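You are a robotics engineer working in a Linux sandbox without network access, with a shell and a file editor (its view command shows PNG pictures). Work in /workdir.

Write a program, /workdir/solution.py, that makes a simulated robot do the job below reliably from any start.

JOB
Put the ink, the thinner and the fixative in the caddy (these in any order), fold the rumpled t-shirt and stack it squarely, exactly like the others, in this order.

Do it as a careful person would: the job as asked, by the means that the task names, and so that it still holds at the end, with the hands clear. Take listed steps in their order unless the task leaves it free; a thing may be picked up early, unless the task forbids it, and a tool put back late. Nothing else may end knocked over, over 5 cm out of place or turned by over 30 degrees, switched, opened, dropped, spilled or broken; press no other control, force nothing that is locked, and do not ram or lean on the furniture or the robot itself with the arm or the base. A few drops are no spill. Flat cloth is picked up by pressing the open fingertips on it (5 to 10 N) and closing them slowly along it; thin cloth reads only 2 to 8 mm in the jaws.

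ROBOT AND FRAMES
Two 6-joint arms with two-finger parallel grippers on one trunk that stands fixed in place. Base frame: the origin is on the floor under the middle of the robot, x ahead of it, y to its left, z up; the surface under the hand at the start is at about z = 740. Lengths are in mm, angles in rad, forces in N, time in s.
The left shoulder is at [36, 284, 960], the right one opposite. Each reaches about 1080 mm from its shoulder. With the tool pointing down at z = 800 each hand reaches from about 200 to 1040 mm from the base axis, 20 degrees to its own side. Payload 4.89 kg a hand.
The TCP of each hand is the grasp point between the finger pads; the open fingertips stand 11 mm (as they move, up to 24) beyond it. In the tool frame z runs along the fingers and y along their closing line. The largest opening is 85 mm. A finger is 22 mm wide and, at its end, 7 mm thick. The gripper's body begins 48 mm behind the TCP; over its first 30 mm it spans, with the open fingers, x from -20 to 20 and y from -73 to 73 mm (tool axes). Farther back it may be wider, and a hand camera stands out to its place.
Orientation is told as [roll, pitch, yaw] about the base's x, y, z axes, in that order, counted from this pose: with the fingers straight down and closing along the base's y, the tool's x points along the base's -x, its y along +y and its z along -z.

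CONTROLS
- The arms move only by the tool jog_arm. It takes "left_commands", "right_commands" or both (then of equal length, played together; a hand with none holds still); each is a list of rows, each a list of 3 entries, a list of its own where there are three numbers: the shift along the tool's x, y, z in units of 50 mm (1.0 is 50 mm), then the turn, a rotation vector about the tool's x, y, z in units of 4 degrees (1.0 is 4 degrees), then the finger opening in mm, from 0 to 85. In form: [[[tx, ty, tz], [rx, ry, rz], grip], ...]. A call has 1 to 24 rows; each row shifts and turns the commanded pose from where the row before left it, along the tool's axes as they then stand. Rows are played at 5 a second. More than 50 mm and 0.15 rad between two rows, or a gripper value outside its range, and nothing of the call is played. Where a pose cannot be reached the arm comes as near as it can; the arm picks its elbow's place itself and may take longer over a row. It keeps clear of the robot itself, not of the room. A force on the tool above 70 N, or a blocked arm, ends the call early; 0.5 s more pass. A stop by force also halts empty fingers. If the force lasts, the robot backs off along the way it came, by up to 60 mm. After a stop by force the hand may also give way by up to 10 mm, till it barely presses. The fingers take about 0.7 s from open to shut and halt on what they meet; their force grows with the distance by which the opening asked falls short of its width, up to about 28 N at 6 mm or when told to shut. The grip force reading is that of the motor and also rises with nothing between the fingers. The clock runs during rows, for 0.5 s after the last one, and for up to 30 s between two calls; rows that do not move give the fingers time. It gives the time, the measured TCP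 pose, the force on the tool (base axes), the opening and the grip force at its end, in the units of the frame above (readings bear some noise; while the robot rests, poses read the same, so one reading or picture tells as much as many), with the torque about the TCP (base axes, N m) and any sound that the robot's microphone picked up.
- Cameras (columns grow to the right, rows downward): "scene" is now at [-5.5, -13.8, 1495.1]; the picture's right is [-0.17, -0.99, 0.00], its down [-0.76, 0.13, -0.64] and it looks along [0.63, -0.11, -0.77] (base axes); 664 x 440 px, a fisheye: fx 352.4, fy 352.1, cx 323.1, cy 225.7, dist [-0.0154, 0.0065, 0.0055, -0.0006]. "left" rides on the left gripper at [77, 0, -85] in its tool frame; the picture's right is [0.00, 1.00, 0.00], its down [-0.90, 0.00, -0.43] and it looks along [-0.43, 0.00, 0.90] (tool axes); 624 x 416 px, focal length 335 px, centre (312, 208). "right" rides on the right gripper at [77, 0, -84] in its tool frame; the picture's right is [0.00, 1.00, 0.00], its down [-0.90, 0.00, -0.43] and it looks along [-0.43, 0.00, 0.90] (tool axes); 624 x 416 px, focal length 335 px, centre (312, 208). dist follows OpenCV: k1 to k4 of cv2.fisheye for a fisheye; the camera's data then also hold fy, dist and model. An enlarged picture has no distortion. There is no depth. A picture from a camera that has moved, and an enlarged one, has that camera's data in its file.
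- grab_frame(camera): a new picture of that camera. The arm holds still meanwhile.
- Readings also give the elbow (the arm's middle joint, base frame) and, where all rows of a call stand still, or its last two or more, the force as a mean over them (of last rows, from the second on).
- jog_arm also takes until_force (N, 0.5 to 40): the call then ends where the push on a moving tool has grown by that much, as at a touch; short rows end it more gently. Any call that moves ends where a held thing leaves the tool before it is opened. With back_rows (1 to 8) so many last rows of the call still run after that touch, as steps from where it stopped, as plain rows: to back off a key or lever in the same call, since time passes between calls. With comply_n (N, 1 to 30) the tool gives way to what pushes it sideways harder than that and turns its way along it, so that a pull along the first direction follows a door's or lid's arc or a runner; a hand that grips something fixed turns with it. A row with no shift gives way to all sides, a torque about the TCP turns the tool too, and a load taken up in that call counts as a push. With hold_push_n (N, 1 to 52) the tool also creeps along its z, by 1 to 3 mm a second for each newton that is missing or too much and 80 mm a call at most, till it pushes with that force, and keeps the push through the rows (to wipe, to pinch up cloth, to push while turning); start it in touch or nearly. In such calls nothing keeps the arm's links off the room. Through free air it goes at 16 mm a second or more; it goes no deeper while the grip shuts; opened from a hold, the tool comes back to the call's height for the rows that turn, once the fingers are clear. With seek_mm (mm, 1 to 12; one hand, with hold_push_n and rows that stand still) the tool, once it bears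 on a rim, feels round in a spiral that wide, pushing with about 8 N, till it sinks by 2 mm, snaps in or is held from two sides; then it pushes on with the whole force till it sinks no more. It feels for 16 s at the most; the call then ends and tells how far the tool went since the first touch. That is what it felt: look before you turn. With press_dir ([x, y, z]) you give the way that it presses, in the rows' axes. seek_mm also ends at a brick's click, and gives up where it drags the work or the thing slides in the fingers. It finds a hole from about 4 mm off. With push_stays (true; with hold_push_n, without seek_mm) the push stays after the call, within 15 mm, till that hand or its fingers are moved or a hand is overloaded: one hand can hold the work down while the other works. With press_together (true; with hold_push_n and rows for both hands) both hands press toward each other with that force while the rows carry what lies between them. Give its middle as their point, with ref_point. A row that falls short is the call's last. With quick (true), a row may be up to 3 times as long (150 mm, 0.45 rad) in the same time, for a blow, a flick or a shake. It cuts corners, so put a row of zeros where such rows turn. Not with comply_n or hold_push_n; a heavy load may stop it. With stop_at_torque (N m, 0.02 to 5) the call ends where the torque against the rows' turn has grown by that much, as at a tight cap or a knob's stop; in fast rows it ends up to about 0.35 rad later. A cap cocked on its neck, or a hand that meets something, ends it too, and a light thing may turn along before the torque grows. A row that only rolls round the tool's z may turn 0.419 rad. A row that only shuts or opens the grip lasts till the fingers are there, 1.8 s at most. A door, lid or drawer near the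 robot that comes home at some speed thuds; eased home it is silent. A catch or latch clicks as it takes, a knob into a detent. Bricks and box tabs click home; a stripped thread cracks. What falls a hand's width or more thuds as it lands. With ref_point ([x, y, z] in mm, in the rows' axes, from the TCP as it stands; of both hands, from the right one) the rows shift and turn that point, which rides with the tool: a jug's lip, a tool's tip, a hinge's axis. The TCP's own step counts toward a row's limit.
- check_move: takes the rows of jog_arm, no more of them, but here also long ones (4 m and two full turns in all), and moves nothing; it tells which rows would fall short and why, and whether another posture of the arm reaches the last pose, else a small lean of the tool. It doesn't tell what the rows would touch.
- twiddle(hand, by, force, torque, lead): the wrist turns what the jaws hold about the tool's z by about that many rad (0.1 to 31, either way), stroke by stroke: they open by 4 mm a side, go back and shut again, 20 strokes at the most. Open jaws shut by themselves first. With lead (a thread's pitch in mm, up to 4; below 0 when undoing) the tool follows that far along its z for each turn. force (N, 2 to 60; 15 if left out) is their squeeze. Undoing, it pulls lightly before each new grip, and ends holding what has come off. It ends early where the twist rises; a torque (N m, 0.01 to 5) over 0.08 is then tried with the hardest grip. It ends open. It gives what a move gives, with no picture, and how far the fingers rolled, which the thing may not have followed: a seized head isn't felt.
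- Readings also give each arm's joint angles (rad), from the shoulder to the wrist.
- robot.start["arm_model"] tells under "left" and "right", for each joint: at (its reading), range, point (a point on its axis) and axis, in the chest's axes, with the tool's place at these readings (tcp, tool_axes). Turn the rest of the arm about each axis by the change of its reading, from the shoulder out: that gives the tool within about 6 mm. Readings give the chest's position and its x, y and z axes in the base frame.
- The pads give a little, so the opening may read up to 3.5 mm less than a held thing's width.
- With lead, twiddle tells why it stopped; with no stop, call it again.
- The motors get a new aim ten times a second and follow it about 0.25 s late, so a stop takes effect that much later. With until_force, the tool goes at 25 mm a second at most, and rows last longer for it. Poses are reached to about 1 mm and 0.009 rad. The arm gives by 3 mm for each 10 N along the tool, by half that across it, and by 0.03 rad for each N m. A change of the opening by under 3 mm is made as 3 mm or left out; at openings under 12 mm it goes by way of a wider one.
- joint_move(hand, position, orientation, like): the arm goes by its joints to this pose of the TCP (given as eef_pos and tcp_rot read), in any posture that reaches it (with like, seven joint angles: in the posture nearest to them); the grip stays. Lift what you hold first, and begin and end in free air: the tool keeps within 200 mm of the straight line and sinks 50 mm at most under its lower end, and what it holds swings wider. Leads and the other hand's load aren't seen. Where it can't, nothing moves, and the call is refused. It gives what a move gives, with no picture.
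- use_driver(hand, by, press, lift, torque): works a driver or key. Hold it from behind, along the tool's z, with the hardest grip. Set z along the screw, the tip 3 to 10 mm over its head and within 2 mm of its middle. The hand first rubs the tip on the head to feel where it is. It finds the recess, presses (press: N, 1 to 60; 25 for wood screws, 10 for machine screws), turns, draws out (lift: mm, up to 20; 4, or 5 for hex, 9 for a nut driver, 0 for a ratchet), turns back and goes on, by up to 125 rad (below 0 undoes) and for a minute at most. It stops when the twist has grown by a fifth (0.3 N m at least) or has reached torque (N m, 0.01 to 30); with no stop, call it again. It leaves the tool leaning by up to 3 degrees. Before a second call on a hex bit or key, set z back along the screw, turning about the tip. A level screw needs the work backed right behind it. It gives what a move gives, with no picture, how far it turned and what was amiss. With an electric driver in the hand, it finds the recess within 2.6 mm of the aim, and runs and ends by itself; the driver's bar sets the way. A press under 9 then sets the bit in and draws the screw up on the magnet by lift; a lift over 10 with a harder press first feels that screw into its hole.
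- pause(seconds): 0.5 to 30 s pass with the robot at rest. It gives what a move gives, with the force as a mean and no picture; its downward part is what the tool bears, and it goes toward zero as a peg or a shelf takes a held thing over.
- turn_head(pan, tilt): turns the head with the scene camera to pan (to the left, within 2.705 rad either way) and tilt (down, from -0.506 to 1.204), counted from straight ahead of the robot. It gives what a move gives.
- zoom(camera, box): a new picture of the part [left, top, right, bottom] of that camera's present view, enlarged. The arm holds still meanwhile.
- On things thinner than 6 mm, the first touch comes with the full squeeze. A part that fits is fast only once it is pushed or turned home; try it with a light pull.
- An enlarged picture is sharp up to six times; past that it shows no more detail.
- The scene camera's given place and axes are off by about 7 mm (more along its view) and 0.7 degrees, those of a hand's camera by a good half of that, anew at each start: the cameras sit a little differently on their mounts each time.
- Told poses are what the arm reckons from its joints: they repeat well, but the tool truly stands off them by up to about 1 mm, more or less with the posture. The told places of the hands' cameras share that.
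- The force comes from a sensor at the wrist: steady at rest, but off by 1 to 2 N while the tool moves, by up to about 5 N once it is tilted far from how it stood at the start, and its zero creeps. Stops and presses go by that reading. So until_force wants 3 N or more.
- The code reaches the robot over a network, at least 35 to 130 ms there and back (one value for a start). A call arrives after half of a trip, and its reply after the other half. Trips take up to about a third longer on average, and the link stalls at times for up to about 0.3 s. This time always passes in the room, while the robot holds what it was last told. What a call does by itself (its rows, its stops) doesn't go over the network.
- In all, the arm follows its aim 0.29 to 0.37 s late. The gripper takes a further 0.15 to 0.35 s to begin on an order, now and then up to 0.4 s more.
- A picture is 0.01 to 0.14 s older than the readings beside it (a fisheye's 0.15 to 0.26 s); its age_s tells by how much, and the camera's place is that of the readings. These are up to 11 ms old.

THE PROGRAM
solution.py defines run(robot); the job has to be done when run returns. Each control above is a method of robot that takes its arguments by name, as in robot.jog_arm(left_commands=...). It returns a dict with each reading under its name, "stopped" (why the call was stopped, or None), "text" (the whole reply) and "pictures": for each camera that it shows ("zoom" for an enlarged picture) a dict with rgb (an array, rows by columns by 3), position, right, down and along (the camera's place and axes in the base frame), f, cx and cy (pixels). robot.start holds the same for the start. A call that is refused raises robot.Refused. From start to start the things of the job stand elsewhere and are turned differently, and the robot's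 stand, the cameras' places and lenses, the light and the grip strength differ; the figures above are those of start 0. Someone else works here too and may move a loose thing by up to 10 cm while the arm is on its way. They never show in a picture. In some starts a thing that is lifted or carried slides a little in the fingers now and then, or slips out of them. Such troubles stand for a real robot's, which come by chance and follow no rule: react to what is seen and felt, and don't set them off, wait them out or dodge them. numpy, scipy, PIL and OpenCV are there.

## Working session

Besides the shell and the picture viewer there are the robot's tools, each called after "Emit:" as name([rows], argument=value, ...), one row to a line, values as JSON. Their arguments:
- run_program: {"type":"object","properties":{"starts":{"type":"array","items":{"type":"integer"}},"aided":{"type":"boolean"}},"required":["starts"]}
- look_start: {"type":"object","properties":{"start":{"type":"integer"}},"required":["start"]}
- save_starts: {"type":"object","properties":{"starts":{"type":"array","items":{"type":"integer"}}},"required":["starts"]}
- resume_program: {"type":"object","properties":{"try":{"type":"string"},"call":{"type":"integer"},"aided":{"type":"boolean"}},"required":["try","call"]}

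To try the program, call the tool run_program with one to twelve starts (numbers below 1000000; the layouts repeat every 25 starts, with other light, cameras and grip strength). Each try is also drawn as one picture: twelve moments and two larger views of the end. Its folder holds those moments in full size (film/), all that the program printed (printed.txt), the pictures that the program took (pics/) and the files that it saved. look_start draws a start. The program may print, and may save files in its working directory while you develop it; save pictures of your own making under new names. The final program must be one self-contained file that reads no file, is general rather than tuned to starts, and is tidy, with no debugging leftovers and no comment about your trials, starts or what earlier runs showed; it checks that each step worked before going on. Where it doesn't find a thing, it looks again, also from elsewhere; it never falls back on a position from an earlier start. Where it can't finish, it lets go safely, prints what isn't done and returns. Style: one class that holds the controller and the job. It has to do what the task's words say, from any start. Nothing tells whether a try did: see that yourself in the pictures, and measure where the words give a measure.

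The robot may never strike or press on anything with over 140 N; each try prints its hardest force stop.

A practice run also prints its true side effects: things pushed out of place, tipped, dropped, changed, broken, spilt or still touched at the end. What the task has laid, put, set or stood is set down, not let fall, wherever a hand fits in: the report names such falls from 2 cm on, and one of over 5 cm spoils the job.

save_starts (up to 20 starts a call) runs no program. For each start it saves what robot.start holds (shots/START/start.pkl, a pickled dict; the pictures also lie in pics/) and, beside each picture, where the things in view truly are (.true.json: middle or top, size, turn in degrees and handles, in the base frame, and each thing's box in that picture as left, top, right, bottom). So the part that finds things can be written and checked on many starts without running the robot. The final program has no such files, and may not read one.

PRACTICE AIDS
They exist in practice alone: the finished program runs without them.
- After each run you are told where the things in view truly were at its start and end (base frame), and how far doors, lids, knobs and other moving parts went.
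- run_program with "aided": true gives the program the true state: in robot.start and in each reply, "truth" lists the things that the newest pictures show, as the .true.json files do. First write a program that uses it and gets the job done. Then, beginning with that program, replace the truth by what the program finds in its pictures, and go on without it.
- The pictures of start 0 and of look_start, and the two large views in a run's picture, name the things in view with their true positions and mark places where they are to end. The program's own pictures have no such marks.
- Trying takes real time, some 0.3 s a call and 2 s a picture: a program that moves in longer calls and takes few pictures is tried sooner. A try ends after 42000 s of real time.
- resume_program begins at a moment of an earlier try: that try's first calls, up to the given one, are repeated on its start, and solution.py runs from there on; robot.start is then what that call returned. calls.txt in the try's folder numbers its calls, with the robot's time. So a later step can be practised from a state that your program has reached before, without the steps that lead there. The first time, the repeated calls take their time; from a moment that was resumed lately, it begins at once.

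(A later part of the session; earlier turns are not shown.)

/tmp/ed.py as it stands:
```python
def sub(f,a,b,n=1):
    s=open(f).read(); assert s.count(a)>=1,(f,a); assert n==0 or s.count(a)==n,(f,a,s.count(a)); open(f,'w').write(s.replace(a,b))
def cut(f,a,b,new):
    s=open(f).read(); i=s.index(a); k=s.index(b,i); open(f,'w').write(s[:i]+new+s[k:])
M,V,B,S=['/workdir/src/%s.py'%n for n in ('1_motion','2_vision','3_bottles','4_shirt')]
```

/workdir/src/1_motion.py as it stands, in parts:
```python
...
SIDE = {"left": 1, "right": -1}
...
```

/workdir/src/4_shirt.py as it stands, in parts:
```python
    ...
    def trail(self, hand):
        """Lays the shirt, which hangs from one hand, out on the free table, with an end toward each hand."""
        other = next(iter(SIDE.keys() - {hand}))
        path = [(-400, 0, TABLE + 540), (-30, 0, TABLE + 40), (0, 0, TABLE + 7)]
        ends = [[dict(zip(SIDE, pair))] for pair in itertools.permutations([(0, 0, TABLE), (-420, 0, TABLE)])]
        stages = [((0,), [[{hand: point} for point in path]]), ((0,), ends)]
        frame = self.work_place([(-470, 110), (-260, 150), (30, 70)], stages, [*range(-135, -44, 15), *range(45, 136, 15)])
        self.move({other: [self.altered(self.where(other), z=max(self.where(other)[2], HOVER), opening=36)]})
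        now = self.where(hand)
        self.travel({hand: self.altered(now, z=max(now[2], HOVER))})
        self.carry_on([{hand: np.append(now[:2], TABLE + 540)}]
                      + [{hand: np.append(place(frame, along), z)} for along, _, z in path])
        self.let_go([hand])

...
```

```bash
cd /workdir; sed -n 250,405p src/4_shirt.py
```

```text
        lean = np.min([self.lean_needed(hand, corners, TABLE) for hand in SIDE], axis=0)
        ease = np.minimum(self.room_at(corners), 120) - 3 * lean + 0.2 * length(corners - self.cloth_centre)
        outward = unit(corners[ease.argmax()] - self.cloth_centre)
        point = self.grip_point(-length(self.cloth - corners[ease.argmax()]), left_of(outward))
        self.move_clear(point, TABLE, bearing(outward))

    def fetch(self, point, needy):
        """Draws a corner of the shirt toward the hand that is to take it; gives its new place."""
        hand = min(SIDE, key=lambda hand: length(point - BASE[hand]))
        goals = point + 170 * way(np.arange(0, 360, 10.0))
        room = np.minimum(self.room_at(goals), self.room_at((goals + point) / 2))
        cost = length(goals - BASE[needy]) + 4 * np.maximum(70 - room, 0) + self.lean_needed(hand, goals, TABLE)
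        goal = goals[cost.argmin()]
        options = self.options([self.arcs({hand: point}, {hand: goal}, 8)], yaw=bearing(point - self.cloth_centre))
        self.carry(self.grasp(options), 35)
        self.let_go([hand])
        return goal

    # ---------------------------------------------------------------- spreading the shirt

    def look_at_shirt(self, guess=None, offsets=WIDE, height=6):
        """Takes the shirt's outline from above, starting where it is thought to be."""
        for attempt in range(5):
            if guess is None:
                self.find_cloth(self.overview(PANS[attempt % 3]), TABLE)
                if self.cloth_centre is None:
                    continue
                guess = 0.96 * self.cloth_centre
                offsets = NARROW if np.ptp(self.cloth, axis=0).max() < 340 and not attempt else WIDE
            if self.find_cloth(self.survey(guess, 450, offsets), TABLE + height):
                return
            guess, offsets = self.cloth_centre, WIDE
        raise RuntimeError("the t-shirt is not in sight")

    def grip_point(self, scores, closing):
        """The point of the cloth with the best score at which both fingertips come down on cloth."""
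        crowded = np.maximum(55 - self.off_box(self.boxes["bottles"], self.cloth), 0)
        points = self.cloth[np.argsort(1.5 * crowded - scores)[:2500]]
        good = np.all([self.on_cloth(place((points, closing), along, across))
                       for along in (-14, 14) for across in (-7, 7)], axis=0)
        good &= np.min([self.off_box(box, points) for box in self.boxes.values()], axis=0) > 18
        if not good.any():
            raise RuntimeError("no place for a pinch")
        return points[good][:6].mean(0)

    def grip_points(self, corners):
        """Places for a pinch at two corners of the outline, the fingers closing across the line between them."""
        closing = left_of(unit(corners[0] - corners[1]))
        return [self.grip_point(-length(self.cloth - corner), closing) for corner in corners]

    def corners(self):
        hull = cv2.convexHull(np.float32(self.outline))
        return np.float64(cv2.approxPolyDP(hull, 4, True)[:, 0])

    def find_hem(self, last_lay):
        """The corners of a straight edge that is as wide as the body and has square ends, the left one first."""
        best, best_fault = None, 1.0
        for first, second in itertools.permutations(self.corners(), 2):
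            half = length(first - second) / 2
            frame = (first + second) / 2, -left_of(unit(first - second))
            along, across = local(frame, self.cloth)
            if not 128 < half < 172 or along.max() > 32:
                continue
            inside = place(frame, np.arange(-130, -14, 10)[:, None, None], np.linspace(-1, 1, 25)[:, None] * (half - 15))
            spill = ((along > -100) & (np.abs(across) > half + 25)).sum() * CELL ** 2
            fault = (1 - self.on_cloth(inside).mean()) / 0.15 + spill / 2500 + along.max() / 100 + abs(half - 155) / 100
            if last_lay:
                fault += 0.3 * (1 - frame[1] @ last_lay[0][1] * (1 if last_lay[2] else -1))
            if fault < best_fault:
                best, best_fault = [first, second], fault
        return best

    def edges(self, frame, along):
        """Where the cloth's right and left edges are at a station of the frame."""
        stations, across = local(frame, self.cloth)
        band = across[np.abs(stations - along) < 6]
        if not band.size:
            raise RuntimeError("the t-shirt isn't lying as it should")
        return np.array([band.min(), band.max()])

    def centred(self, frame, near, far):
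        """The frame through the cloth's middle at two stations, one counted from each end, beginning at its start."""
        for _ in range(2):
            along = local(frame, self.cloth)[0]
            first, last = (place(frame, station, self.edges(frame, station).mean())
                           for station in (along.min() + near, along.max() - far))
            frame = first, unit(last - first)
        return place(frame, local(frame, self.cloth)[0].min()), frame[1]

    def flat_frame(self, hem):
        """The shirt's frame, from the collar toward the hem, if it lies flat all the way; else None."""
        frame = self.centred(((hem[0] + hem[1]) / 2, -left_of(unit(hem[0] - hem[1]))), 28, 45)
        along, across = local(frame, self.cloth)
        body = [place(frame, a, b) for a in range(35, 400, 12) for b in np.linspace(-1, 1, 21) * min(a + 40, 135)]
        flat = 415 < along.max() < 480 and np.abs(across).max() < 270 and self.on_cloth(np.array(body)).mean() > 0.97
        return frame if flat else None

    def flatten(self):
        """Lifts and lays the shirt until it lies flat on its face in the fold place; gives its frame."""
        guess = last_lay = None
        failures = 0
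        fold_place = self.fold_place()
        for _ in range(24):
            self.check_time()
            try:
                if failures > 1:
                    guess, last_lay, failures = None, None, 0
                    self.start_afresh()
                self.look_at_shirt(guess)
                hem = self.find_hem(last_lay)
                frame = hem and self.flat_frame(hem)
                if last_lay and frame and not self.face_up and frame[1] @ fold_place[1] > 0.93 and (
                        length(place(frame, 220) - place(fold_place, 220)) < 80):
                    return frame
                pairs, by_hem = self.next_grips(hem, frame, last_lay)
                guess, last_lay = self.lay_again(pairs[failures], by_hem, fold_place)
                failures = 0
            except self.setbacks as setback:
                failures += 1
                if self.recover(setback):
                    guess, last_lay, failures = None, None, 0
        raise RuntimeError("the t-shirt doesn't come flat")

    def next_grips(self, hem, flat_frame, last_lay):
        """Two pairs of corners for the left and the right hand, the better one first, and whether they are the hem's.

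        A shirt that would take crossed hands to end on its face is turned by one of its sides. A hem that was
        just held without bringing it flat is doubled, and is shaken out from the other end.
        """
        if not hem:
            pair = self.far_corners(last_lay)
        elif not flat_frame and last_lay and last_lay[2] and length(np.mean(hem, axis=0) - last_lay[0][0]) < 80:
            pair = self.trailing_corners(last_lay[0])
        else:
            pair = hem[::-1] if self.face_up else hem
            if self.awkwardness(pair) < self.awkwardness(pair[::-1]) + 100:
                return [pair, pair[::-1]], True
            if flat_frame:
                return sorted(zip(self.trailing_corners(flat_frame), hem), key=self.awkwardness), False
            return [pair[::-1], pair], True
        return sorted((pair, pair[::-1]), key=self.awkwardness), False

    def lay_again(self, corners, by_hem, fold_place):
        """Spreads the shirt by two corners, or first draws one into reach; gives where it then lies, and the lay.

        A lay is its frame, where the hands let go, and whether they held the hem.
        """
        points = dict(zip(SIDE, self.grip_points(corners)))
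        needy = max(SIDE, key=lambda hand: length(points[hand] - BASE[hand]))
        if length(points[needy] - BASE[needy]) > (1060 if by_hem else 1010):
            return (self.cloth_centre + self.fetch(points[needy], needy)) / 2, None
        frame, ends = self.spread(points, by_hem, fold_place)
        by_hem = by_hem and length(ends[0] - ends[1]) <= 345
        return place(frame, -210 if by_hem else -150), (frame, ends, by_hem)

    def awkwardness(self, points):
```

```bash
cd /workdir; cat src/2_vision.py; cat src/3_bottles.py
```

```text
    # ---------------------------------------------------------------- seeing

    @staticmethod
    def project(picture, points):
        """Columns and rows at which points show in a picture, and their depth."""
        rays = np.asarray(points, np.float32) - np.float32(picture["position"])
        x, y, depth = (rays @ np.float32(picture[axis]) for axis in ("right", "down", "along"))
        if picture.get("model") == "fisheye":
            off_axis = np.maximum(np.hypot(x, y), 1e-3)
            angle = np.arctan2(off_axis, depth)
            scale = angle * np.polyval([*picture["dist"][::-1], 1], angle ** 2) / off_axis
        else:
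            scale = 1 / np.maximum(depth, 1)
        columns = picture["cx"] + picture["f"] * x * scale
        rows = picture["cy"] + picture.get("fy", picture["f"]) * y * scale
        return np.float32(columns), np.float32(rows), depth

    def picture(self, camera):
        """A new picture, white-balanced, with a mask of where no arm or held thing is in the way."""
        picture = dict(self.robot.grab_frame(camera=camera)["pictures"][camera])
        free = np.ones(picture["rgb"].shape[:2], np.uint8)
        if camera in SIDE:
            free[185 if self.opening[camera] == 0 else 232:] = 0
        for hand in SIDE.keys() - {camera}:
            balls = self.body(hand, self.where(hand))[30:]
            for column, row, depth, radius in zip(*self.project(picture, balls[:, :3]), balls[:, 3]):
                if depth > 100:
                    cv2.circle(free, (int(column), int(row)), int(picture["f"] * (radius + 12) / depth), 0, -1)
        rgb = np.float32(picture["rgb"])
        samples = rgb[free > 0][::5] + 1
        picture["rgb"] = rgb / np.median(samples / samples.mean(1, keepdims=True), axis=0)
        picture["free"] = free
        return picture

    def top_view(self, pictures, z, without=()):
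        """The plane at height z on GRID: in each cell the darkest sight of it, which sheds glare and parallax."""
        view, seen = np.zeros(GRID.shape[:2] + (3,), np.float32), np.zeros(GRID.shape[:2], bool)
        for picture in pictures:
            free = picture["free"].copy()
            for frame, (half_length, half_width), top in (self.boxes[name] for name in without):
                corners = [[*place(frame, a * (half_length + 8), b * (half_width + 8)), height]
                           for a in (-1, 1) for b in (-1, 1) for height in (TABLE, top)]
                columns, rows, depth = self.project(picture, corners)
                if depth.min() > 20:
                    cv2.fillConvexPoly(free, cv2.convexHull(np.int32(np.stack([columns, rows], 1))), 0)
            columns, rows, _ = self.project(picture, np.dstack([GRID, np.full(seen.shape, z)]))
            rgb = cv2.remap(picture["rgb"], columns, rows, cv2.INTER_LINEAR, borderMode=cv2.BORDER_REPLICATE)
            shown = cv2.remap(free, columns, rows, cv2.INTER_NEAREST) > 0
            taken = shown & (~seen | (rgb.max(2) < view.max(2)))
            view[taken] = rgb[taken]
            seen |= shown
        return view, seen

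    def overview(self, pan=-0.05):
        """A picture from the head, with the arms drawn back."""
        self.travel({})
        self.state = self.robot.turn_head(pan=pan, tilt=0.9)
        return [self.picture("scene")]

    def survey(self, centre, height, offsets, hand=None):
        """Pictures from a hand's camera at a height over the table, at offsets across the arm's direction."""
        hand = hand or min(SIDE, key=lambda hand: length(centre - BASE[hand]))
        outward = unit(centre - BASE[hand])
        across = -SIDE[hand] * left_of(outward)
        centre = BASE[hand] + outward * np.clip(length(centre - BASE[hand]), 330, 940)
        opening = 60 if self.opening[hand] else 0
        pictures = []
        for offset in offsets:
            pose = self.pose(centre + across * (offset + 77), TABLE + height - 109, bearing(across), opening)
            pose[:2] -= max(50 - self.wall_room(self.body(hand, self.fit(hand, pose))), 0) * self.table[1]
            self.travel({hand: pose})
            pictures.append(self.picture(hand))
        return pictures

    @staticmethod
    def coloured(view, hues, saturation=0.55):
        hue, purity, value = cv2.split(cv2.cvtColor(cv2.GaussianBlur(view, (0, 0), 0.7), cv2.COLOR_RGB2HSV))
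        return ((hue - hues[0]) % 360 <= hues[1] - hues[0]) & (purity > saturation) & (purity * value > 18)

    @staticmethod
    def patches(mask, least_area, join=0):
        """The mask's connected parts, largest first; parts closer than join count as one."""
        size = int(join / CELL) + 1
        labels, count = ndimage.label(cv2.dilate(np.uint8(mask), np.ones((size, size))))
        areas = np.bincount(labels[mask], minlength=count + 1) * CELL ** 2
        return [mask & (labels == label) for label in np.argsort(-areas) if areas[label] >= least_area]

    @staticmethod
    def rectangle(points):
        """Centre and long axis, and half sizes, of the smallest rectangle around the points."""
        centre, sizes, angle = cv2.minAreaRect(np.float32(points))
        return (np.array(centre), way(angle + 90 * (sizes[1] > sizes[0]))), np.sort(sizes)[::-1] / 2

    @staticmethod
    def morph(mask, operation, size):
        disc = cv2.getStructuringElement(cv2.MORPH_ELLIPSE, (int(size / CELL) | 1,) * 2)
        return cv2.morphologyEx(np.uint8(mask), operation, disc) > 0

    def white(self, view, seen):
        """Where white cloth shows in one picture: what is parted from the smooth table by an edge, and is lighter."""
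        def filled(image, known):
            return image[tuple(ndimage.distance_transform_edt(~known, return_distances=False, return_indices=True))]

        value = np.log(cv2.GaussianBlur(filled(view.max(2), seen), (0, 0), 0.7) + 8)
        soft = cv2.GaussianBlur(value, (0, 0), 0.9)
        smooth = cv2.morphologyEx(soft - cv2.GaussianBlur(soft, (0, 0), 3), cv2.MORPH_GRADIENT, np.ones((5, 5))) < 0.06
        parts = self.patches(self.morph(seen & smooth, cv2.MORPH_OPEN, 10), 3000)
        if not parts:
            return seen
        contrasts = []
        for part in parts:
            ring = seen & self.morph(part, cv2.MORPH_DILATE, 50) & ~self.morph(part, cv2.MORPH_DILATE, 24)
            contrasts.append(np.percentile((soft - filled(soft, part))[ring], [25, 75]) if ring.any() else (0, 0))
        darker, lighter = np.transpose(contrasts)
        bare = np.any(np.array(parts)[(lighter >= min(0.25, lighter.max())) | (darker > -0.08)], axis=0)
        lift = value - cv2.GaussianBlur(filled(soft, bare), (0, 0), 6)
        seeds = np.int32(bare)
        seeds[~self.morph(bare, cv2.MORPH_DILATE, 18) & (lift > 0.1) & ~self.coloured(view, (0, 360), 0.2)] = 2
        grey = np.uint8(np.clip((value - 3) * 98, 0, 255))
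        mask = self.morph(seen & (cv2.watershed(cv2.merge([grey] * 3), seeds) != 1), cv2.MORPH_OPEN, 12)
        return ndimage.binary_fill_holes(self.morph(mask, cv2.MORPH_CLOSE, 16))

    def find_print(self, view, seen):
        """The frame of a shirt's print, a sunset over a sea: its axis points to the collar."""
        sky, sea = (seen & self.coloured(view, hues, 0.3) for hues in (SKY_HUES, SEA_HUES))
        both = np.minimum(*(cv2.blur(np.float32(part), (55, 55)) for part in (sky, sea))) * (55 * CELL) ** 2
        if both.max() < 1300:
            return None
        centre = GRID[both > 0.9 * both.max()].mean(0)
        near = length(GRID - centre) < 85
        sky, sea = (GRID[self.patches(part & near, 0, join=6)[0]] for part in (sky, sea))
        return (sky.mean(0) + sea.mean(0)) / 2, unit(sky.mean(0) - sea.mean(0))

    def find_pile(self, pictures, z):
        """The pile's frame (its axis points to the collar), its half sizes and the middle of its print."""
        view, seen = self.top_view(pictures, z)
        motif = self.find_print(view, seen)
        if motif is None:
            return None
        value, distance = cv2.GaussianBlur(view.max(2), (0, 0), 0.8), length(GRID - motif[0])
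        cloth, around = (np.median(value[seen & (distance > a) & (distance < b)]) for a, b in ((60, 85), (150, 220)))
        white = seen & (distance < 260) & ((value > 0.4 * cloth + 0.6 * around) | (distance < 70))
        white = cv2.morphologyEx(np.uint8(ndimage.binary_fill_holes(white)), cv2.MORPH_OPEN, np.ones((5, 5))) > 0
        points = next((GRID[part] for part in self.patches(white, 20000) if part[distance < 10].any()), None)
        if points is None:
            return None
        axis = self.rectangle(points)[0][1]
        axis = way(bearing(motif[1]) + wrap(bearing(axis) - bearing(motif[1]), 90))
        low, high = np.percentile(local((motif[0], axis), points), [0.5, 99.5], axis=1)
        return (place((motif[0], axis), *(low + high) / 2), axis), (high - low) / 2, motif[0]

    def collar_offset(self, before, now):
        """How far the collar of a shirt on the pile lies beyond and to the left of the collar under it.

        The prints of both are matched in two pictures from the head. None if the hands hide most of the upper one.
        """
        def tints(view):
            return view / (view.sum(-1, keepdims=True) + 40)

        def misfit(move):
            along, across = local(shifted(pile, *move), points)
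            rows, columns = np.float32((place(pile, along[:, None], across[:, None]) - GRID[0, 0]) / CELL).T
            return length(cv2.remap(under, columns[None], rows[None], cv2.INTER_LINEAR) - upper).mean()

        pile = self.pile[0]
        under = tints(self.top_view([before], TABLE + 41)[0])
        view = self.top_view([dict(now, free=np.ones_like(now["free"]))], TABLE + 65)[0]
        shown = self.coloured(view, (215, 425), 0.35) & (view.max(2) > 70) & (self.off_box(self.boxes["pile"], GRID) < 0)
        points, upper = GRID[shown], tints(view[shown])
        if len(points) * CELL ** 2 < 3600:
            return None
        match = optimize.minimize(misfit, (15, 0, 0), method="Powell")
        along, across, turn = match.x
        return (along - 15, across + 100 * np.sin(np.radians(turn))) if match.fun < 0.06 else None

    @staticmethod
    def profile(image, frame, stations, lanes):
        """An image on GRID, read at stations along a frame (rows) and lanes across it (columns)."""
        points = place(frame, stations[:, None, None], lanes[:, None])
        return ndimage.map_coordinates(image, np.moveaxis((points - GRID[0, 0]) / CELL, -1, 0), order=1)

    def find_table(self, pictures):
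        """The table's frame, from the corner beside the pile where two wood-coloured edges meet, toward the wall."""
        view, seen = self.top_view(pictures, TABLE)
        warmth = (view[..., 0] - view[..., 2]) / (view.max(2) + 10) * seen
        (centre, axis), half, _ = self.boxes["pile"]

        def edge(inward, turns, inset, lanes):
            stations = np.arange(-inset - 170, -inset + 15, CELL)
            frames = [(centre, way(bearing(inward) + turn)) for turn in turns]
            lines = np.array([self.profile(warmth, frame, stations, lanes).mean(1) for frame in frames])
            lines -= ndimage.median_filter(lines, (1, 15))
            turn, station = np.unravel_index(lines.argmax(), lines.shape)
            return frames[turn][1], stations[station]

        back, front = edge(axis, np.arange(-20, 20.1, 0.5), half[0], np.arange(-50, 500, 5.0))
        leftward, right = edge(left_of(back), np.arange(-3, 3.1, 0.25), half[1], np.arange(-600, 100, 5.0))
        self.table = centre + front * back + right * leftward, -left_of(leftward)

    def on_table(self):
        along, across = local(self.table, GRID)
        return (along > 6) & (along < TABLE_DEPTH - 20) & (across > 8) & (across < 1150)

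    def find_caddy(self, pictures):
        """The boxes of the caddy and of the row of bottles that it is to hold, or None."""
        view, seen = self.top_view(pictures, TABLE + 30)
        blue = self.morph(seen & self.on_table() & self.coloured(view, CADDY_HUES, 0.38), cv2.MORPH_OPEN, 4)
        for part in self.patches(blue, 1200, join=40):
            frame, half = self.rectangle(GRID[part])
            if 62 < half[0] < 110 and 25 < half[1] < 70:
                return {"caddy": (frame, np.array([81.0, 39.0]), TABLE + 40),
                        "bottles": (frame, np.array([74.0, 22.0]), TABLE + 80)}
        return None

    def find_bottles(self, pictures, stowed=False):
        """For each bottle outside the caddy, or in it: its frame (toward the cap, if it lies) and its half length."""
        view, seen = self.top_view(pictures, TABLE + 38)
        free = seen & self.on_table() & (self.off_box(self.boxes["pile"], GRID) > -25)
        glaring = (cv2.blur(view.max(2), (3, 3)) > 220) & (self.off_box(self.boxes["caddy"], GRID) > 10)
        found = {}
        for name, hues in BOTTLE_HUES.items():
            tinted = self.coloured(view, hues, 0.36) | glaring & self.coloured(view, (hues[0] - 14, hues[1]), 0.24)
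            specks, _ = ndimage.label(free & tinted, np.ones((3, 3)))
            sizes = np.bincount(specks.ravel()) * CELL ** 2
            vivid, shapes = self.coloured(view, hues, 0.5), []
            for part in self.patches((specks > 0) & (sizes[specks] > 40), 100, join=24):
                (centre, axis), half = self.rectangle(GRID[part])
                inside = self.off_box(self.boxes["caddy"], centre) < -4
                if 7 < half[1] < 26 and half[0] < 50 and vivid[part].sum() > 3 and inside == stowed:
                    shapes.append(((centre, axis if (GRID[part].mean(0) - centre) @ axis > 0 else -axis), half[0]))
            if shapes:
                found[name] = min(shapes, key=lambda shape: length(shape[0][0] - self.boxes["caddy"][0][0]))
        return found

    def find_cloth(self, pictures, z):
        """Takes the largest white thing beside the pile for the shirt; tells whether all of it was in sight."""
        votes, sights = np.zeros((2,) + GRID.shape[:2], int)
        for picture in pictures:
            view, seen = self.top_view([picture], z, without=self.boxes)
            seen &= self.on_table()
            if seen.any():
                window = ndimage.find_objects(np.uint8(seen))[0]
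                votes[window] += seen[window] & self.white(view[window], seen[window])
                sights += seen
        parts = self.patches(self.morph(ndimage.binary_fill_holes(2 * votes > sights), cv2.MORPH_OPEN, 8), 5000)
        if not parts:
            self.cloth_centre = None
            return False
        self.take_cloth(parts[0])
        view, seen = self.top_view(pictures, z)
        inside = self.morph(parts[0], cv2.MORPH_ERODE, 10)
        self.face_up = (inside & self.coloured(view, SEA_HUES, 0.35)).sum() * CELL ** 2 > 600
        return (self.morph(parts[0], cv2.MORPH_DILATE, 10) & ~seen).sum() < 20

    def take_cloth(self, mask):
        contour = max(cv2.findContours(np.uint8(mask), cv2.RETR_EXTERNAL, cv2.CHAIN_APPROX_NONE)[0], key=len)[:, 0]
        self.outline = GRID[contour[:, 1], contour[:, 0]]
        self.cloth = GRID[mask]
        self.cloth_tree = cKDTree(self.cloth)
        self.cloth_centre = self.cloth.mean(0)

    def on_cloth(self, points):
        return self.cloth_tree.query(points, distance_upper_bound=CELL)[0] < CELL

    def find_things(self, first_pan=0):
        """Finds the pile, the table's edges and the caddy from the head; gives the pictures that show them."""
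        for pan in np.roll(PANS, -first_pan):
            pictures = self.overview(float(pan))
            if self.table is None:
                pile = self.find_pile(pictures, TABLE + 35)
                if pile is None:
                    continue
                self.boxes["pile"] = pile[0], pile[1] + 8, TABLE + 45
                self.find_table(pictures)
            caddy = self.find_caddy(pictures)
            if caddy is not None:
                self.boxes.update(caddy)
                return pictures
        raise RuntimeError("the pile or the caddy is not in sight")

    def measure_pile(self):
        """Measures the pile from above."""
        for _ in range(2):
            pictures = self.survey(self.boxes["pile"][0][0], 450, NARROW)
            pile = self.find_pile(pictures, TABLE + 37)
            if pile is not None:
                self.pile = pile
                self.boxes["pile"] = pile[0], pile[1] + 8, TABLE + 45
                self.find_table(pictures)
                return
            self.table = None
            self.find_things()
        raise RuntimeError("the pile is not in sight")

    # ---------------------------------------------------------------- the bottles

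    def measure_caddy(self, hand=None):
        """Measures the caddy from above; gives the places of the bottles in it."""
        for _ in range(3):
            guess = self.boxes["caddy"][0][0]
            pictures = self.survey(guess, 420, (-90,), hand)
            caddy = self.find_caddy(pictures)
            if caddy is None:
                self.find_things()
                continue
            self.boxes.update(caddy)
            if length(self.boxes["caddy"][0][0] - guess) < 45:
                return {name: frame[0] for name, (frame, _) in self.find_bottles(pictures, stowed=True).items()}
        raise RuntimeError("the caddy is not in sight")

    def search_bottles(self):
        """Looks over the table from above, for bottles that are hidden from the head."""
        found = {}
        for along, across in itertools.product((250, 550), (220, 520)):
            for picture in self.survey(place(self.table, along, across), 450, (-250, -50)):
                found.update(self.find_bottles([picture]))
        return found

    def stow_bottles(self):
        """Puts the bottles in the caddy one by one, until all are seen in it."""
        failures = 0
        for attempt in range(12):
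            try:
                found = self.find_bottles(self.find_things(attempt // 4))
                stowed = self.measure_caddy()
                if len(stowed) == len(BOTTLE_HUES):
                    return
                if not found.keys() - stowed.keys():
                    found = self.search_bottles()
                loose = {name: frame[0] for name, (frame, _) in found.items() if name not in stowed}
                if loose:
                    caddy = self.boxes["caddy"][0][0]
                    name = sorted(loose, key=lambda name: length(loose[name] - caddy))[failures % len(loose)]
                    self.stow(name, loose.pop(name), list(loose.values()), list(stowed.values()))
            except self.setbacks as setback:
                self.recover(setback)
                failures += 1
        raise RuntimeError("a bottle stays outside")

    def free_slot(self, stowed, start):
        """A free place in the caddy, the one farthest from where the bottle comes from."""
        slots = [place(self.boxes["caddy"][0], along) for along in (-50, 0, 50)]
        return max(slots, key=lambda slot: min([38] + [length(slot - other) for other in stowed])
                   + 0.001 * length(slot - start))

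    def stow(self, name, point, loose, stowed):
        slot = self.free_slot(stowed, point)
        hand = min(SIDE, key=lambda hand: max(length(point - BASE[hand]), length(slot - BASE[hand])))
        for _ in range(3):
            found = self.find_bottles(self.survey(point, 300, (-30,), hand))
            if name not in found:
                found = self.find_bottles(self.survey(point, 320, (-75,), hand))
            if name not in found:
                raise RuntimeError(f"the {name} is not where it was seen")
            (centre, axis), half_length = found.pop(name)
            shift, point = length(centre - point), centre
            if shift < 30:
                break
        others = loose + stowed + [frame[0] for frame, _ in found.values()]
        if half_length > 21.5:
            return self.stand_up(hand, (point, axis), others)
        caddy_yaw = bearing(self.boxes["caddy"][0][1])

        def finger_room(yaw):
            fingers = point + np.outer([-50, -32, 32, 50], left_of(way(yaw)))
            return min(30, self.off_box(self.boxes["pile"], fingers).min() + 5,
                       *(length(fingers - other).min() - 25 for other in others))

        yaw = max(caddy_yaw + np.arange(-90, 90, 15), key=lambda yaw: finger_room(yaw) - 0.02 * abs(yaw - caddy_yaw))
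        plan = [self.pose(point, BOTTLE_GRIP, yaw, 60), self.pose(slot, BOTTLE_GRIP + 4, caddy_yaw, 60)]
        grip = self.fit(hand, self.best_tracks([{hand: plan}])[hand][0])
        self.grip_bottle(hand, grip)

        way_there = np.linspace(point, slot, 40)
        clear = self.off_box(self.boxes["pile"], way_there).min() > 15 and all(
            length(way_there - other).min() > 42 for other in others)
        for _ in range(3):
            if self.set_down(hand, grip, slot, 48 if clear else 92):
                return
            stowed = [other for key, other in self.measure_caddy(hand).items() if key != name]
            slot, clear = self.free_slot(stowed, point), False
        raise RuntimeError(f"the {name} doesn't go into the caddy")

    def grip_bottle(self, hand, grip):
        self.travel({hand: self.backed(grip)})
        self.move({hand: [grip - np.append(54 * self.axes(grip)[:, 2], np.zeros(4))]})
        self.move({hand: [grip]}, until_force=6)
        if self.where(hand)[2] > grip[2] + 5:
            raise RuntimeError("the fingers met something on their way down")
        self.fingers([hand], 0)
        if not 26 < self.width(hand) < 34:
            self.fingers([hand], 60)
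            raise RuntimeError("the bottle is not in the fingers")

    def set_down(self, hand, grip, slot, lift):
        """Carries the held bottle upright to a place in the caddy and stands it there; False if it is blocked."""
        turn = wrap(bearing(self.boxes["caddy"][0][1]) - grip[5], 180)
        goal = self.pose(slot, grip[2] + lift, grip[5] + turn, 0, length(grip[3:5]) * way(bearing(grip[3:5]) + turn))
        if abs(self.fit(hand, goal)[5] - goal[5]) > 15:
            turn -= 180 * np.sign(turn)
            goal[3:6] = *-goal[3:5], grip[5] + turn
        now = self.where(hand)
        if not self.move({hand: [self.altered(now, z=max(now[2], goal[2])), goal]}, step=35) or self.width(hand) < 10:
            raise RuntimeError("the bottle slipped out")
        self.move({hand: [self.altered(goal, z=grip[2] + 48)]})
        self.move({hand: [self.altered(goal, z=grip[2] + 2)]}, until_force=4)
        if self.where(hand)[2] > grip[2] + 25 and self.width(hand) > 10:
            return False
        self.let_go([hand], 44)
        return True

    def stand_up(self, hand, frame, others):
        """Tips a lying bottle upright, the fingers leaning toward its foot, or lays it where there is room for that."""
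        def tipping(middle, yaw):
            plan = [self.pose(middle - 6 * way(yaw), TABLE + 10, yaw, 56, -48 * way(yaw)),
                    self.pose(middle + 5 * way(yaw), TABLE + 31, yaw, 0, 42 * way(yaw))]
            tracks, room = self.choose([{hand: plan}])
            for pose in tracks[hand]:
                reached = self.fit(hand, pose)
                room = min(room, self.gap(self.body(hand, reached), standing), 20 - length(reached[3:5] - pose[3:5]),
                           20 - 2 * abs(wrap(reached[5] - yaw, 180)))
            return tracks[hand], room

        def merit(spot, turn):
            room = min(self.room_at(spot) + 10, length(taken - spot).min(), 70)
            return 2 * min(tipping(spot, yaw + turn)[1], 12) + room - 0.05 * length(spot - middle)

        standing = np.array([[*other, TABLE + 50, 20] for other in (*others, self.boxes["caddy"][0][0])])
        middle, yaw = place(frame, 10), bearing(frame[1])
        (grip, goal), room = tipping(middle, yaw)
        if room < 3:
            self.find_cloth(self.overview(), TABLE)
            taken = standing[:, :2] if self.cloth_centre is None else np.vstack([standing[:, :2], self.cloth])
            spots = middle + np.concatenate([radius * way(np.arange(0, 360, 45.0)) for radius in (60, 140)])
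            spot, turn = max(itertools.product(spots, range(-90, 91, 45)), key=lambda choice: merit(*choice))
            plan = [self.pose(middle, TABLE + 10, yaw, 46), self.pose(spot, TABLE + 9, yaw + turn, 0)]
            grip, goal = self.choose([{hand: plan}])[0][hand]
        self.grip_bottle(hand, self.fit(hand, grip))
        height = TABLE + (95 if length(goal[:2] - grip[:2]) > 100 else 52)
        self.move({hand: [self.altered(pose, z, 0) for pose, z in ((grip, height), (goal, height), (goal, TABLE + 50))]})
        self.move({hand: [goal]}, until_force=4)
        self.let_go([hand], 56)
```

```bash
cd /workdir; cat tools/sim.py | head -150; cat tools/simall.sh; cat tools/build.sh
```

```text
"""fake robot: python3 tools/sim.py [-v] STARTS   (toy renderer and toy cloth; checks rows, reach, gaps, code paths)"""
import os,sys
exec(open('/workdir/tools/vt.py').read()); os.chdir('/tmp')
G={}; exec(open('/workdir/exp/base.py').read(),G); ik,rpy,links,gap=G['ik'],G['rpy'],G['links'],G['gap']
V='-v' in sys.argv
HEAP=np.array([(78,-100),(122,-23),(95,40),(40,85),(-30,80),(-100,82),(-85,35),(-110,-10),(-60,-70),(10,-75)],float)
SLV=np.array([(15,222),(-50,195),(-45,160),(-290,152),(-290,-152),(-65,-160),(-45,-225),(15,-215)],float)
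FLAT=np.vstack([SHIRT,(SHIRT*[1,-1])[::-1]])
def put(frame,P): return np.array([place(frame,a,b) for a,b in P])
def clip(P,a,b,keep):
    n=left_of(unit(b-a)); n=n*np.sign((keep-a)@n); out=[]
    for p,q in zip(P,np.roll(P,-1,0)):
        u,v=(p-a)@n,(q-a)@n
        if u>=0: out.append(p)
        if u*v<0: out.append(p+(q-p)*u/(u-v))
    return np.array(out)
class F:
    class Refused(Exception): pass
    def __init__(s,i):
        s.start=load(i); s.r={k:v for k,v in s.start.items() if k!='pictures'}; T=truth(i); s.n=0; s.head=(0,.9); s.pics=0; s.active=0
        p=T.get('folded white t-shirt') or dict(centre={6:[345,-70],14:[400,-170],16:[410,-240],22:[370,-60]}.get(i%25,[392,-210]),yaw=-90)
        if i%25==12: p=dict(centre=[370,-160],yaw=-90)
        s.pile=(np.array(p['centre'][:2],float),way(p['yaw']+90)); s.cad=(np.array(T['caddy']['centre'][:2]),way(T['caddy']['yaw']))
        ax=way(-45. if i%25 in(2,21,23) else 0.); s.tab=(s.pile[0]-145*ax-150*left_of(ax),ax); s.bot={n:np.array(T[n]['centre'][:2]) for n in BOTTLE_HUES}
        o=T['painted t-shirt']; c=np.array(o['centre'][:2]); s.cloth=put((c,unit(np.array(o['neck'][:2])-c)),HEAP); s.st='heap'; s.held={}; s.top=0; s.worst=999; s.lean=0; s.room=999
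    def tip(s,h): return np.array(s.r[h+'_eef_pos'])+24*rpy(s.r[h+'_tcp_rot'])[:,2]
    def turn_head(s,pan,tilt): s.head=(pan,tilt); return dict(s.r,stopped=None)
    def grab_frame(s,camera):
        s.pics+=1
        if camera=='scene':
            p,t=s.head; al=np.array([np.cos(p)*np.cos(t),np.sin(p)*np.cos(t),-np.sin(t)]); ri=np.array([np.sin(p),-np.cos(p),0]); P=dict(position=np.array([-5,-14,1495.]),right=ri,along=al,down=np.cross(al,ri),f=300,cx=332,cy=220); im=np.full((440,664,3),170,np.uint8)
        else:
            Rm=rpy(s.r[camera+'_tcp_rot']); P=dict(position=np.array(s.r[camera+'_eef_pos'])+Rm@[77,0,-85],right=Rm@[0,1,0],down=Rm@[-.902,0,-.432],along=Rm@[-.432,0,.902],f=335,cx=312,cy=208); im=np.full((416,624,3),170,np.uint8)
        def draw(pts,zs,col):
            Q=np.array([[*q,z] for z in zs for q in pts]); c,r,d=Job.project(P,Q)
            if d.min()<20: return
            uv=np.int32(np.stack([c,r],1)*8); cv2.fillPoly(im,[cv2.convexHull(uv) if len(zs)>1 else uv],col,cv2.LINE_AA,3)
        rect=lambda f,a0,a1,b0,b1:put(f,[(a0,b0),(a1,b0),(a1,b1),(a0,b1)])
        for a in range(-200,800,100):
            for b in range(-200,1600,100): draw(rect(s.tab,a-3,a+(103 if a<700 else 100),b-3,b+103),[740],(110,110,110) if a>=0 and b>=0 else (90,90,90))
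        for b in range(0,1400,100): draw(rect(s.tab,-3,3,b,b+100),[740],(170,120,70))
        for a in range(0,800,100): draw(rect(s.tab,a,a+100,-3,3),[740],(170,120,70))
        if s.cloth is not None: draw(s.cloth,[746],(210,210,210))
        draw(rect(s.pile,-107,107,-91,91),[760,778],(215,215,215)); t=np.arange(0,181,15.)
        draw(put(s.pile,way(t-90)*56-[11,0]),[778],(240,110,130)); draw(put(s.pile,way(t+90)*52-[11,0]),[778],(60,110,220))
        draw(rect(s.cad,-80,80,-37,37),[740,775],(20,80,120))
        for n,col in zip(BOTTLE_HUES,((200,25,85),(200,165,20),(20,65,190))):
            if n not in s.held.values(): draw(s.bot[n]+15*way(np.arange(0,360,20.)),[765,795],col); draw(s.bot[n]+9*way(np.arange(0,360,20.)),[795,814],(30,30,30))
        return {'pictures':{camera:dict(P,rgb=im)}}
    def jog_arm(s,**k):
        r=s.r=dict(s.r,stopped=None); s.n+=1; H=[h for h in SIDE if h+'_commands' in k]; n=len(k[H[0]+'_commands']); assert 0<n<=24 and all(len(k[h+'_commands'])==n for h in H); bad=set(); t0=r['clock']
        if 'until_force' in k and len(H)==2:
            k=dict(k,**{h+'_commands':[[np.array(t)/8,np.array(w)/8,g] for t,w,g in k[h+'_commands'] for _ in range(8)] for h in H}); n*=8
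        for i in range(n):
            for h in H:
                t,w,g=k[h+'_commands'][i]; assert np.linalg.norm(t)<=1 and np.linalg.norm(w)*np.radians(4)<=.15 and 0<=g<=85,(t,w,g)
                Rm=rpy(r[h+'_tcp_rot']); p=np.array(r[h+'_eef_pos'])+Rm@np.array(t)*50; Rm=Rm@Rotation.from_rotvec(np.array(w)*np.radians(4)).as_matrix(); q,sp=ik(h,p,Rm)
                jump=abs(q[6]-r[h+'_joint angles'][6])
                if (sp<3 or abs(q[6])>3.03 or jump>1 or q[3]>2.85 or not .25<q[5]<2.9) and h not in bad: bad.add(h); print('   !! call',s.n,h,'reach',p,round(sp),q,s.st)
                r[h+'_eef_pos']=p.round(1).tolist(); r[h+'_tcp_rot']=Rotation.from_matrix(Rm@DOWN).as_euler('xyz').round(3).tolist(); r[h+'_joint angles']=q.tolist()
                tp=s.tip(h)
                if tp[2]<760: s.lean=max(s.lean,np.degrees(np.arccos(min(1,-Rm[2,2]))))
                if g==0 and h not in s.held and r[h+'_gripper_width']>0:
                    b=[m for m in s.bot if length(s.bot[m]-tp[:2])<9 and tp[2]<790]
                    if b: s.held[h]=b[0]
                    elif tp[2]<765 and cv2.pointPolygonTest(np.float32(s.cloth),tuple(tp[:2]),True)>3: s.held[h]='cloth'; s.__dict__.setdefault('p0',{})[h]=tp[:2]; s.top=0
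                r[h+'_gripper_width']=g if g or h not in s.held else 3. if s.held[h]=='cloth' else 29.6
                if h in s.held: s.top=max(s.top,tp[2])
            r['clock']=round(r['clock']+(.2 if 'until_force' not in k else max(.2,np.linalg.norm(t)*2)),1)
            rel={h:s.held.pop(h) for h in H if h in s.held and k[h+'_commands'][i][2]>0}
            if rel: s.release(rel)
            gg=gap(*[links(h,r[h+'_eef_pos'],rpy(r[h+'_tcp_rot'])) for h in SIDE])
            if gg<s.worst:
                import inspect; s.worst=gg; s.at=('/'.join(f.function for f in inspect.stack(0)[2:7][::-1]),i,n,[s.tip(h).round() for h in SIDE])
            if 'until_force' in k and len(s.held)==2 and length(s.tip('left')-s.tip('right'))>(440 if s.st=='heap' else 310): r['stopped']='touch'; break
        r['clock']=round(r['clock']+.6+(1 if not any(np.any(x[0]) for h in H for x in k[h+'_commands']) else 0),1)
        if 'cloth' in s.held.values(): s.active+=r['clock']-t0
        return r
    def release(s,rel):
        e={h:s.tip(h)[:2] for h in rel}
        for h,m in rel.items():
            if m!='cloth': s.bot[m]=e[h]; return
        if V: print('   release',s.st,e,round(s.top),s.r['clock'])
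        if len(e)==1 and s.st in('flat','folding'):
            h=next(iter(e)); m=(e[h]+s.p0[h])/2; ax=s.lay2[1]; s.ones=getattr(s,'ones',0)+1; a,b=local(s.lay2,m); sg=np.sign(b)
            P=np.vstack([np.linspace(p,q,12)[:-1] for p,q in zip(s.cloth,np.roll(s.cloth,-1,0))]) if len(s.cloth)<200 else s.cloth
            A,B=local(s.lay2,P); lim=abs(b)-7+1.2*np.maximum(np.abs(A-a)-90,0) if a>-150 else abs(b)-5+0*A; s.cloth=place(s.lay2,A[:,None],(sg*np.minimum(sg*B,lim))[:,None]); s.st='folding'; return
        if len(e)==1:
            h=next(iter(e)); i=np.argmin(length(s.cloth-s.p0[h])); s.cloth[i]+=e[h]-s.p0[h]; return
        f=((e['left']+e['right'])/2,-left_of(unit(e['left']-e['right'])))
        if s.st=='heap': s.st,s.cloth='sleeves',put(f,SLV); s.lay1=f
        elif s.st=='sleeves': s.st,s.cloth='flat',put(f,FLAT-[428,0]); s.collar=place(f,-410); s.lay2=f
        elif s.top>950: s.st,s.cloth='done',None; s.end=np.array(local(s.pile,f[0])),wrap(bearing(f[1])-bearing(s.pile[1]))
        else: s.cloth=clip(s.cloth,*[(e[h]+s.p0[h])/2+10*unit(e[h]-s.p0[h]) for h in SIDE],s.collar); s.st='folding'
class J(Job):
    def pull_taut(s,stage):
        if V:
            goal=s.abreast(np.array(stage[:2]),stage[2],stage[3],540); B=[s.body(h,s.fit(h,np.append(goal[h],s.where(h)[3:]))) for h in SIDE]
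            print('   taut',np.round(stage),[s.where(h).round() for h in SIDE],s.gap(*B),[s.wall_room(b) for b in B])
        return super().pull_taut(stage)
    def collar_lane(s,frame):
        return local(frame,place(s.robot.lay2,-428))[1]
    def collar_offset(s,a,b):
        r=super().collar_offset(a,b); s.looks=getattr(s,'looks',0)+1
        if s.looks==1:
            P=np.array([[*place(s.pile[0],u,v),805] for u in range(-35,75,5) for v in range(-55,56,5) if np.hypot(u-17,v)<56]); c,w,_=s.project(b,P); hid=np.zeros(len(P),bool)
            for h in SIDE:
                B=s.body(h,s.where(h))[:-10]
                for cc,rr,d,rad in zip(*s.project(b,B[:,:3]),B[:,3]):
                    if d>100: hid|=np.hypot(c-cc,w-rr)<b['f']*rad/d
            print('   visible %.2f'%(1-hid.mean()),'pile',s.pile[0][0].round(),'offset',np.round(r), 'lean',s.where('left')[3:6].round(),s.where('right')[3:6].round())
            if 'PEEP' in os.environ:
                ax=s.pile[0][1]
                for back in (0,12,24,32):
                    row=[]
                    for out in (0,10,20,30):
                        Q={h:s.fit(h,s.where(h)+s.pose((0,0),0,0,0,back*ax-SIDE[h]*out*left_of(ax))) for h in SIDE}; hid=np.zeros(len(P),bool)
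                        for h in SIDE:
                            B=s.body(h,Q[h])[:-10]
                            for cc,rr,d,rad in zip(*s.project(b,B[:,:3]),B[:,3]):
                                if d>100: hid|=np.hypot(c-cc,w-rr)<b['f']*rad/d
                        row.append('%.2f(%d,%d)'%(1-hid.mean(),s.clearance(Q),min(s.headroom(s.body(h,Q[h])) for h in SIDE)))
                    print('      back',back,*row)
        return [(-20,32),(15,-15),(0,0)][min(s.looks-1,2)]
    def demand(s,e,l,c):
        if V: print('   demand',c,np.abs(e).max())
        return super().demand(e,l,c)
    def survey(s,*a,**k):
        r=super().survey(*a,**k)
        if V: print('   survey',a,[p['position'] for p in r])
        return r
    def best_tracks(s,options,*A):
        try: t=super().best_tracks(options,*A)
        except RuntimeError:
            for o in options[:1+2*V]:
                B={h:[s.body(h,s.fit(h,p)) for p in o[h]] for h in o}; print('    gaps',[round(s.gap(a,b)) for a,b in zip(*B.values())] if len(o)==2 else '',[[round(s.headroom(b)) for b in B[h]] for h in o])
            if V: print(np.hstack([[s.fit(h,p)[:6] for p in options[0][h]] for h in o]).round())
            raise
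        pass; B={h:[s.body(h,s.fit(h,p)) for p in t[h]] for h in t}
        room=min([s.headroom(b) for h in t for b in B[h]]+([s.gap(a,b) for a,b in zip(*B.values())] if len(t)==2 else [])); un=[round(max(abs(s.fit(h,p)[5]-p[5]) for p in t[h])) for h in t]
        if V or room<15 or max(un)>20: print('   plan',s.robot.st,'room',round(room),'unwound',un,{h:t[h][0].round() for h in t} if V else '')
        return t
    def recover(s,e):
        import traceback; print('   ',e,[f.name for f in traceback.extract_tb(e.__traceback__)],s.robot.st); s.fails=getattr(s,'fails',0)+1
        if s.fails>0: raise TimeoutError()
        super().recover(e)
for i in [int(a) for a in sys.argv[1:] if a!='-v']:
    f=F(i); t0=time.process_time(); J(f).run(); g=lambda n:getattr(f,n,None)
    print(i,f.st,'ones',g('ones'),'calls',f.n,'pics',f.pics,'clock',f.r['clock'],'held',round(f.active),'gap',round(f.worst),'lean',round(f.lean),'cpu',round(time.process_time()-t0),'lay1',g('lay1') and (f.lay1[0].round(),round(bearing(f.lay1[1]))),'lay2',g('lay2') and (f.lay2[0].round(),round(bearing(f.lay2[1]))),'bot',[np.round(local(f.cad,b)[0]).item() for b in f.bot.values()],g('end') and f.end[0],flush=True)
    if f.worst<20: print('      worst',f.at)
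export OMP_NUM_THREADS=1 OPENBLAS_NUM_THREADS=1; cd /workdir
python3 tools/sim.py $(seq 0 12) > /tmp/simA.txt 2>&1 & python3 tools/sim.py $(seq 13 24) > /tmp/simB.txt 2>&1; wait; cat /tmp/simA.txt /tmp/simB.txt | sed 's/array//g' | cut -c1-260
cd /workdir; { cat src/1_motion.py; for f in src/2_vision.py src/3_bottles.py src/4_shirt.py; do echo; cat $f; done; [ "$1" = dev ] && cat tools/dev.py; } > solution.py
[ -n "$2" ] && sed -i "s/CLOCK_CAP, REAL_CAP, ONLY = .*/CLOCK_CAP, REAL_CAP, ONLY = $2/" solution.py
python3 -m py_compile solution.py && wc -l solution.py; rm -rf __pycache__
```

```bash
cd /workdir; cat > /tmp/e1.py <<'E'
exec(open('/tmp/ed.py').read())
sub(S,"stages, [*range(-135, -44, 15), *range(45, 136, 15)])","stages, SIDE[hand] * np.arange(45, 136, 15))")
E
python3 /tmp/e1.py; export OMP_NUM_THREADS=1 OPENBLAS_NUM_THREADS=1; (time python3 /tmp/slip.py 0 1 4 6 9 2 21 > /tmp/slA.txt 2>&1) 2>&1 | grep real & python3 /tmp/slip.py 12 13 14 18 22 23 7 > /tmp/slB.txt 2>&1; wait; cat /tmp/slA.txt /tmp/slB.txt
```

```text
real	2m32.463s
0
1
4
6
9
2
21
12
13
14
18
22
23
7
```

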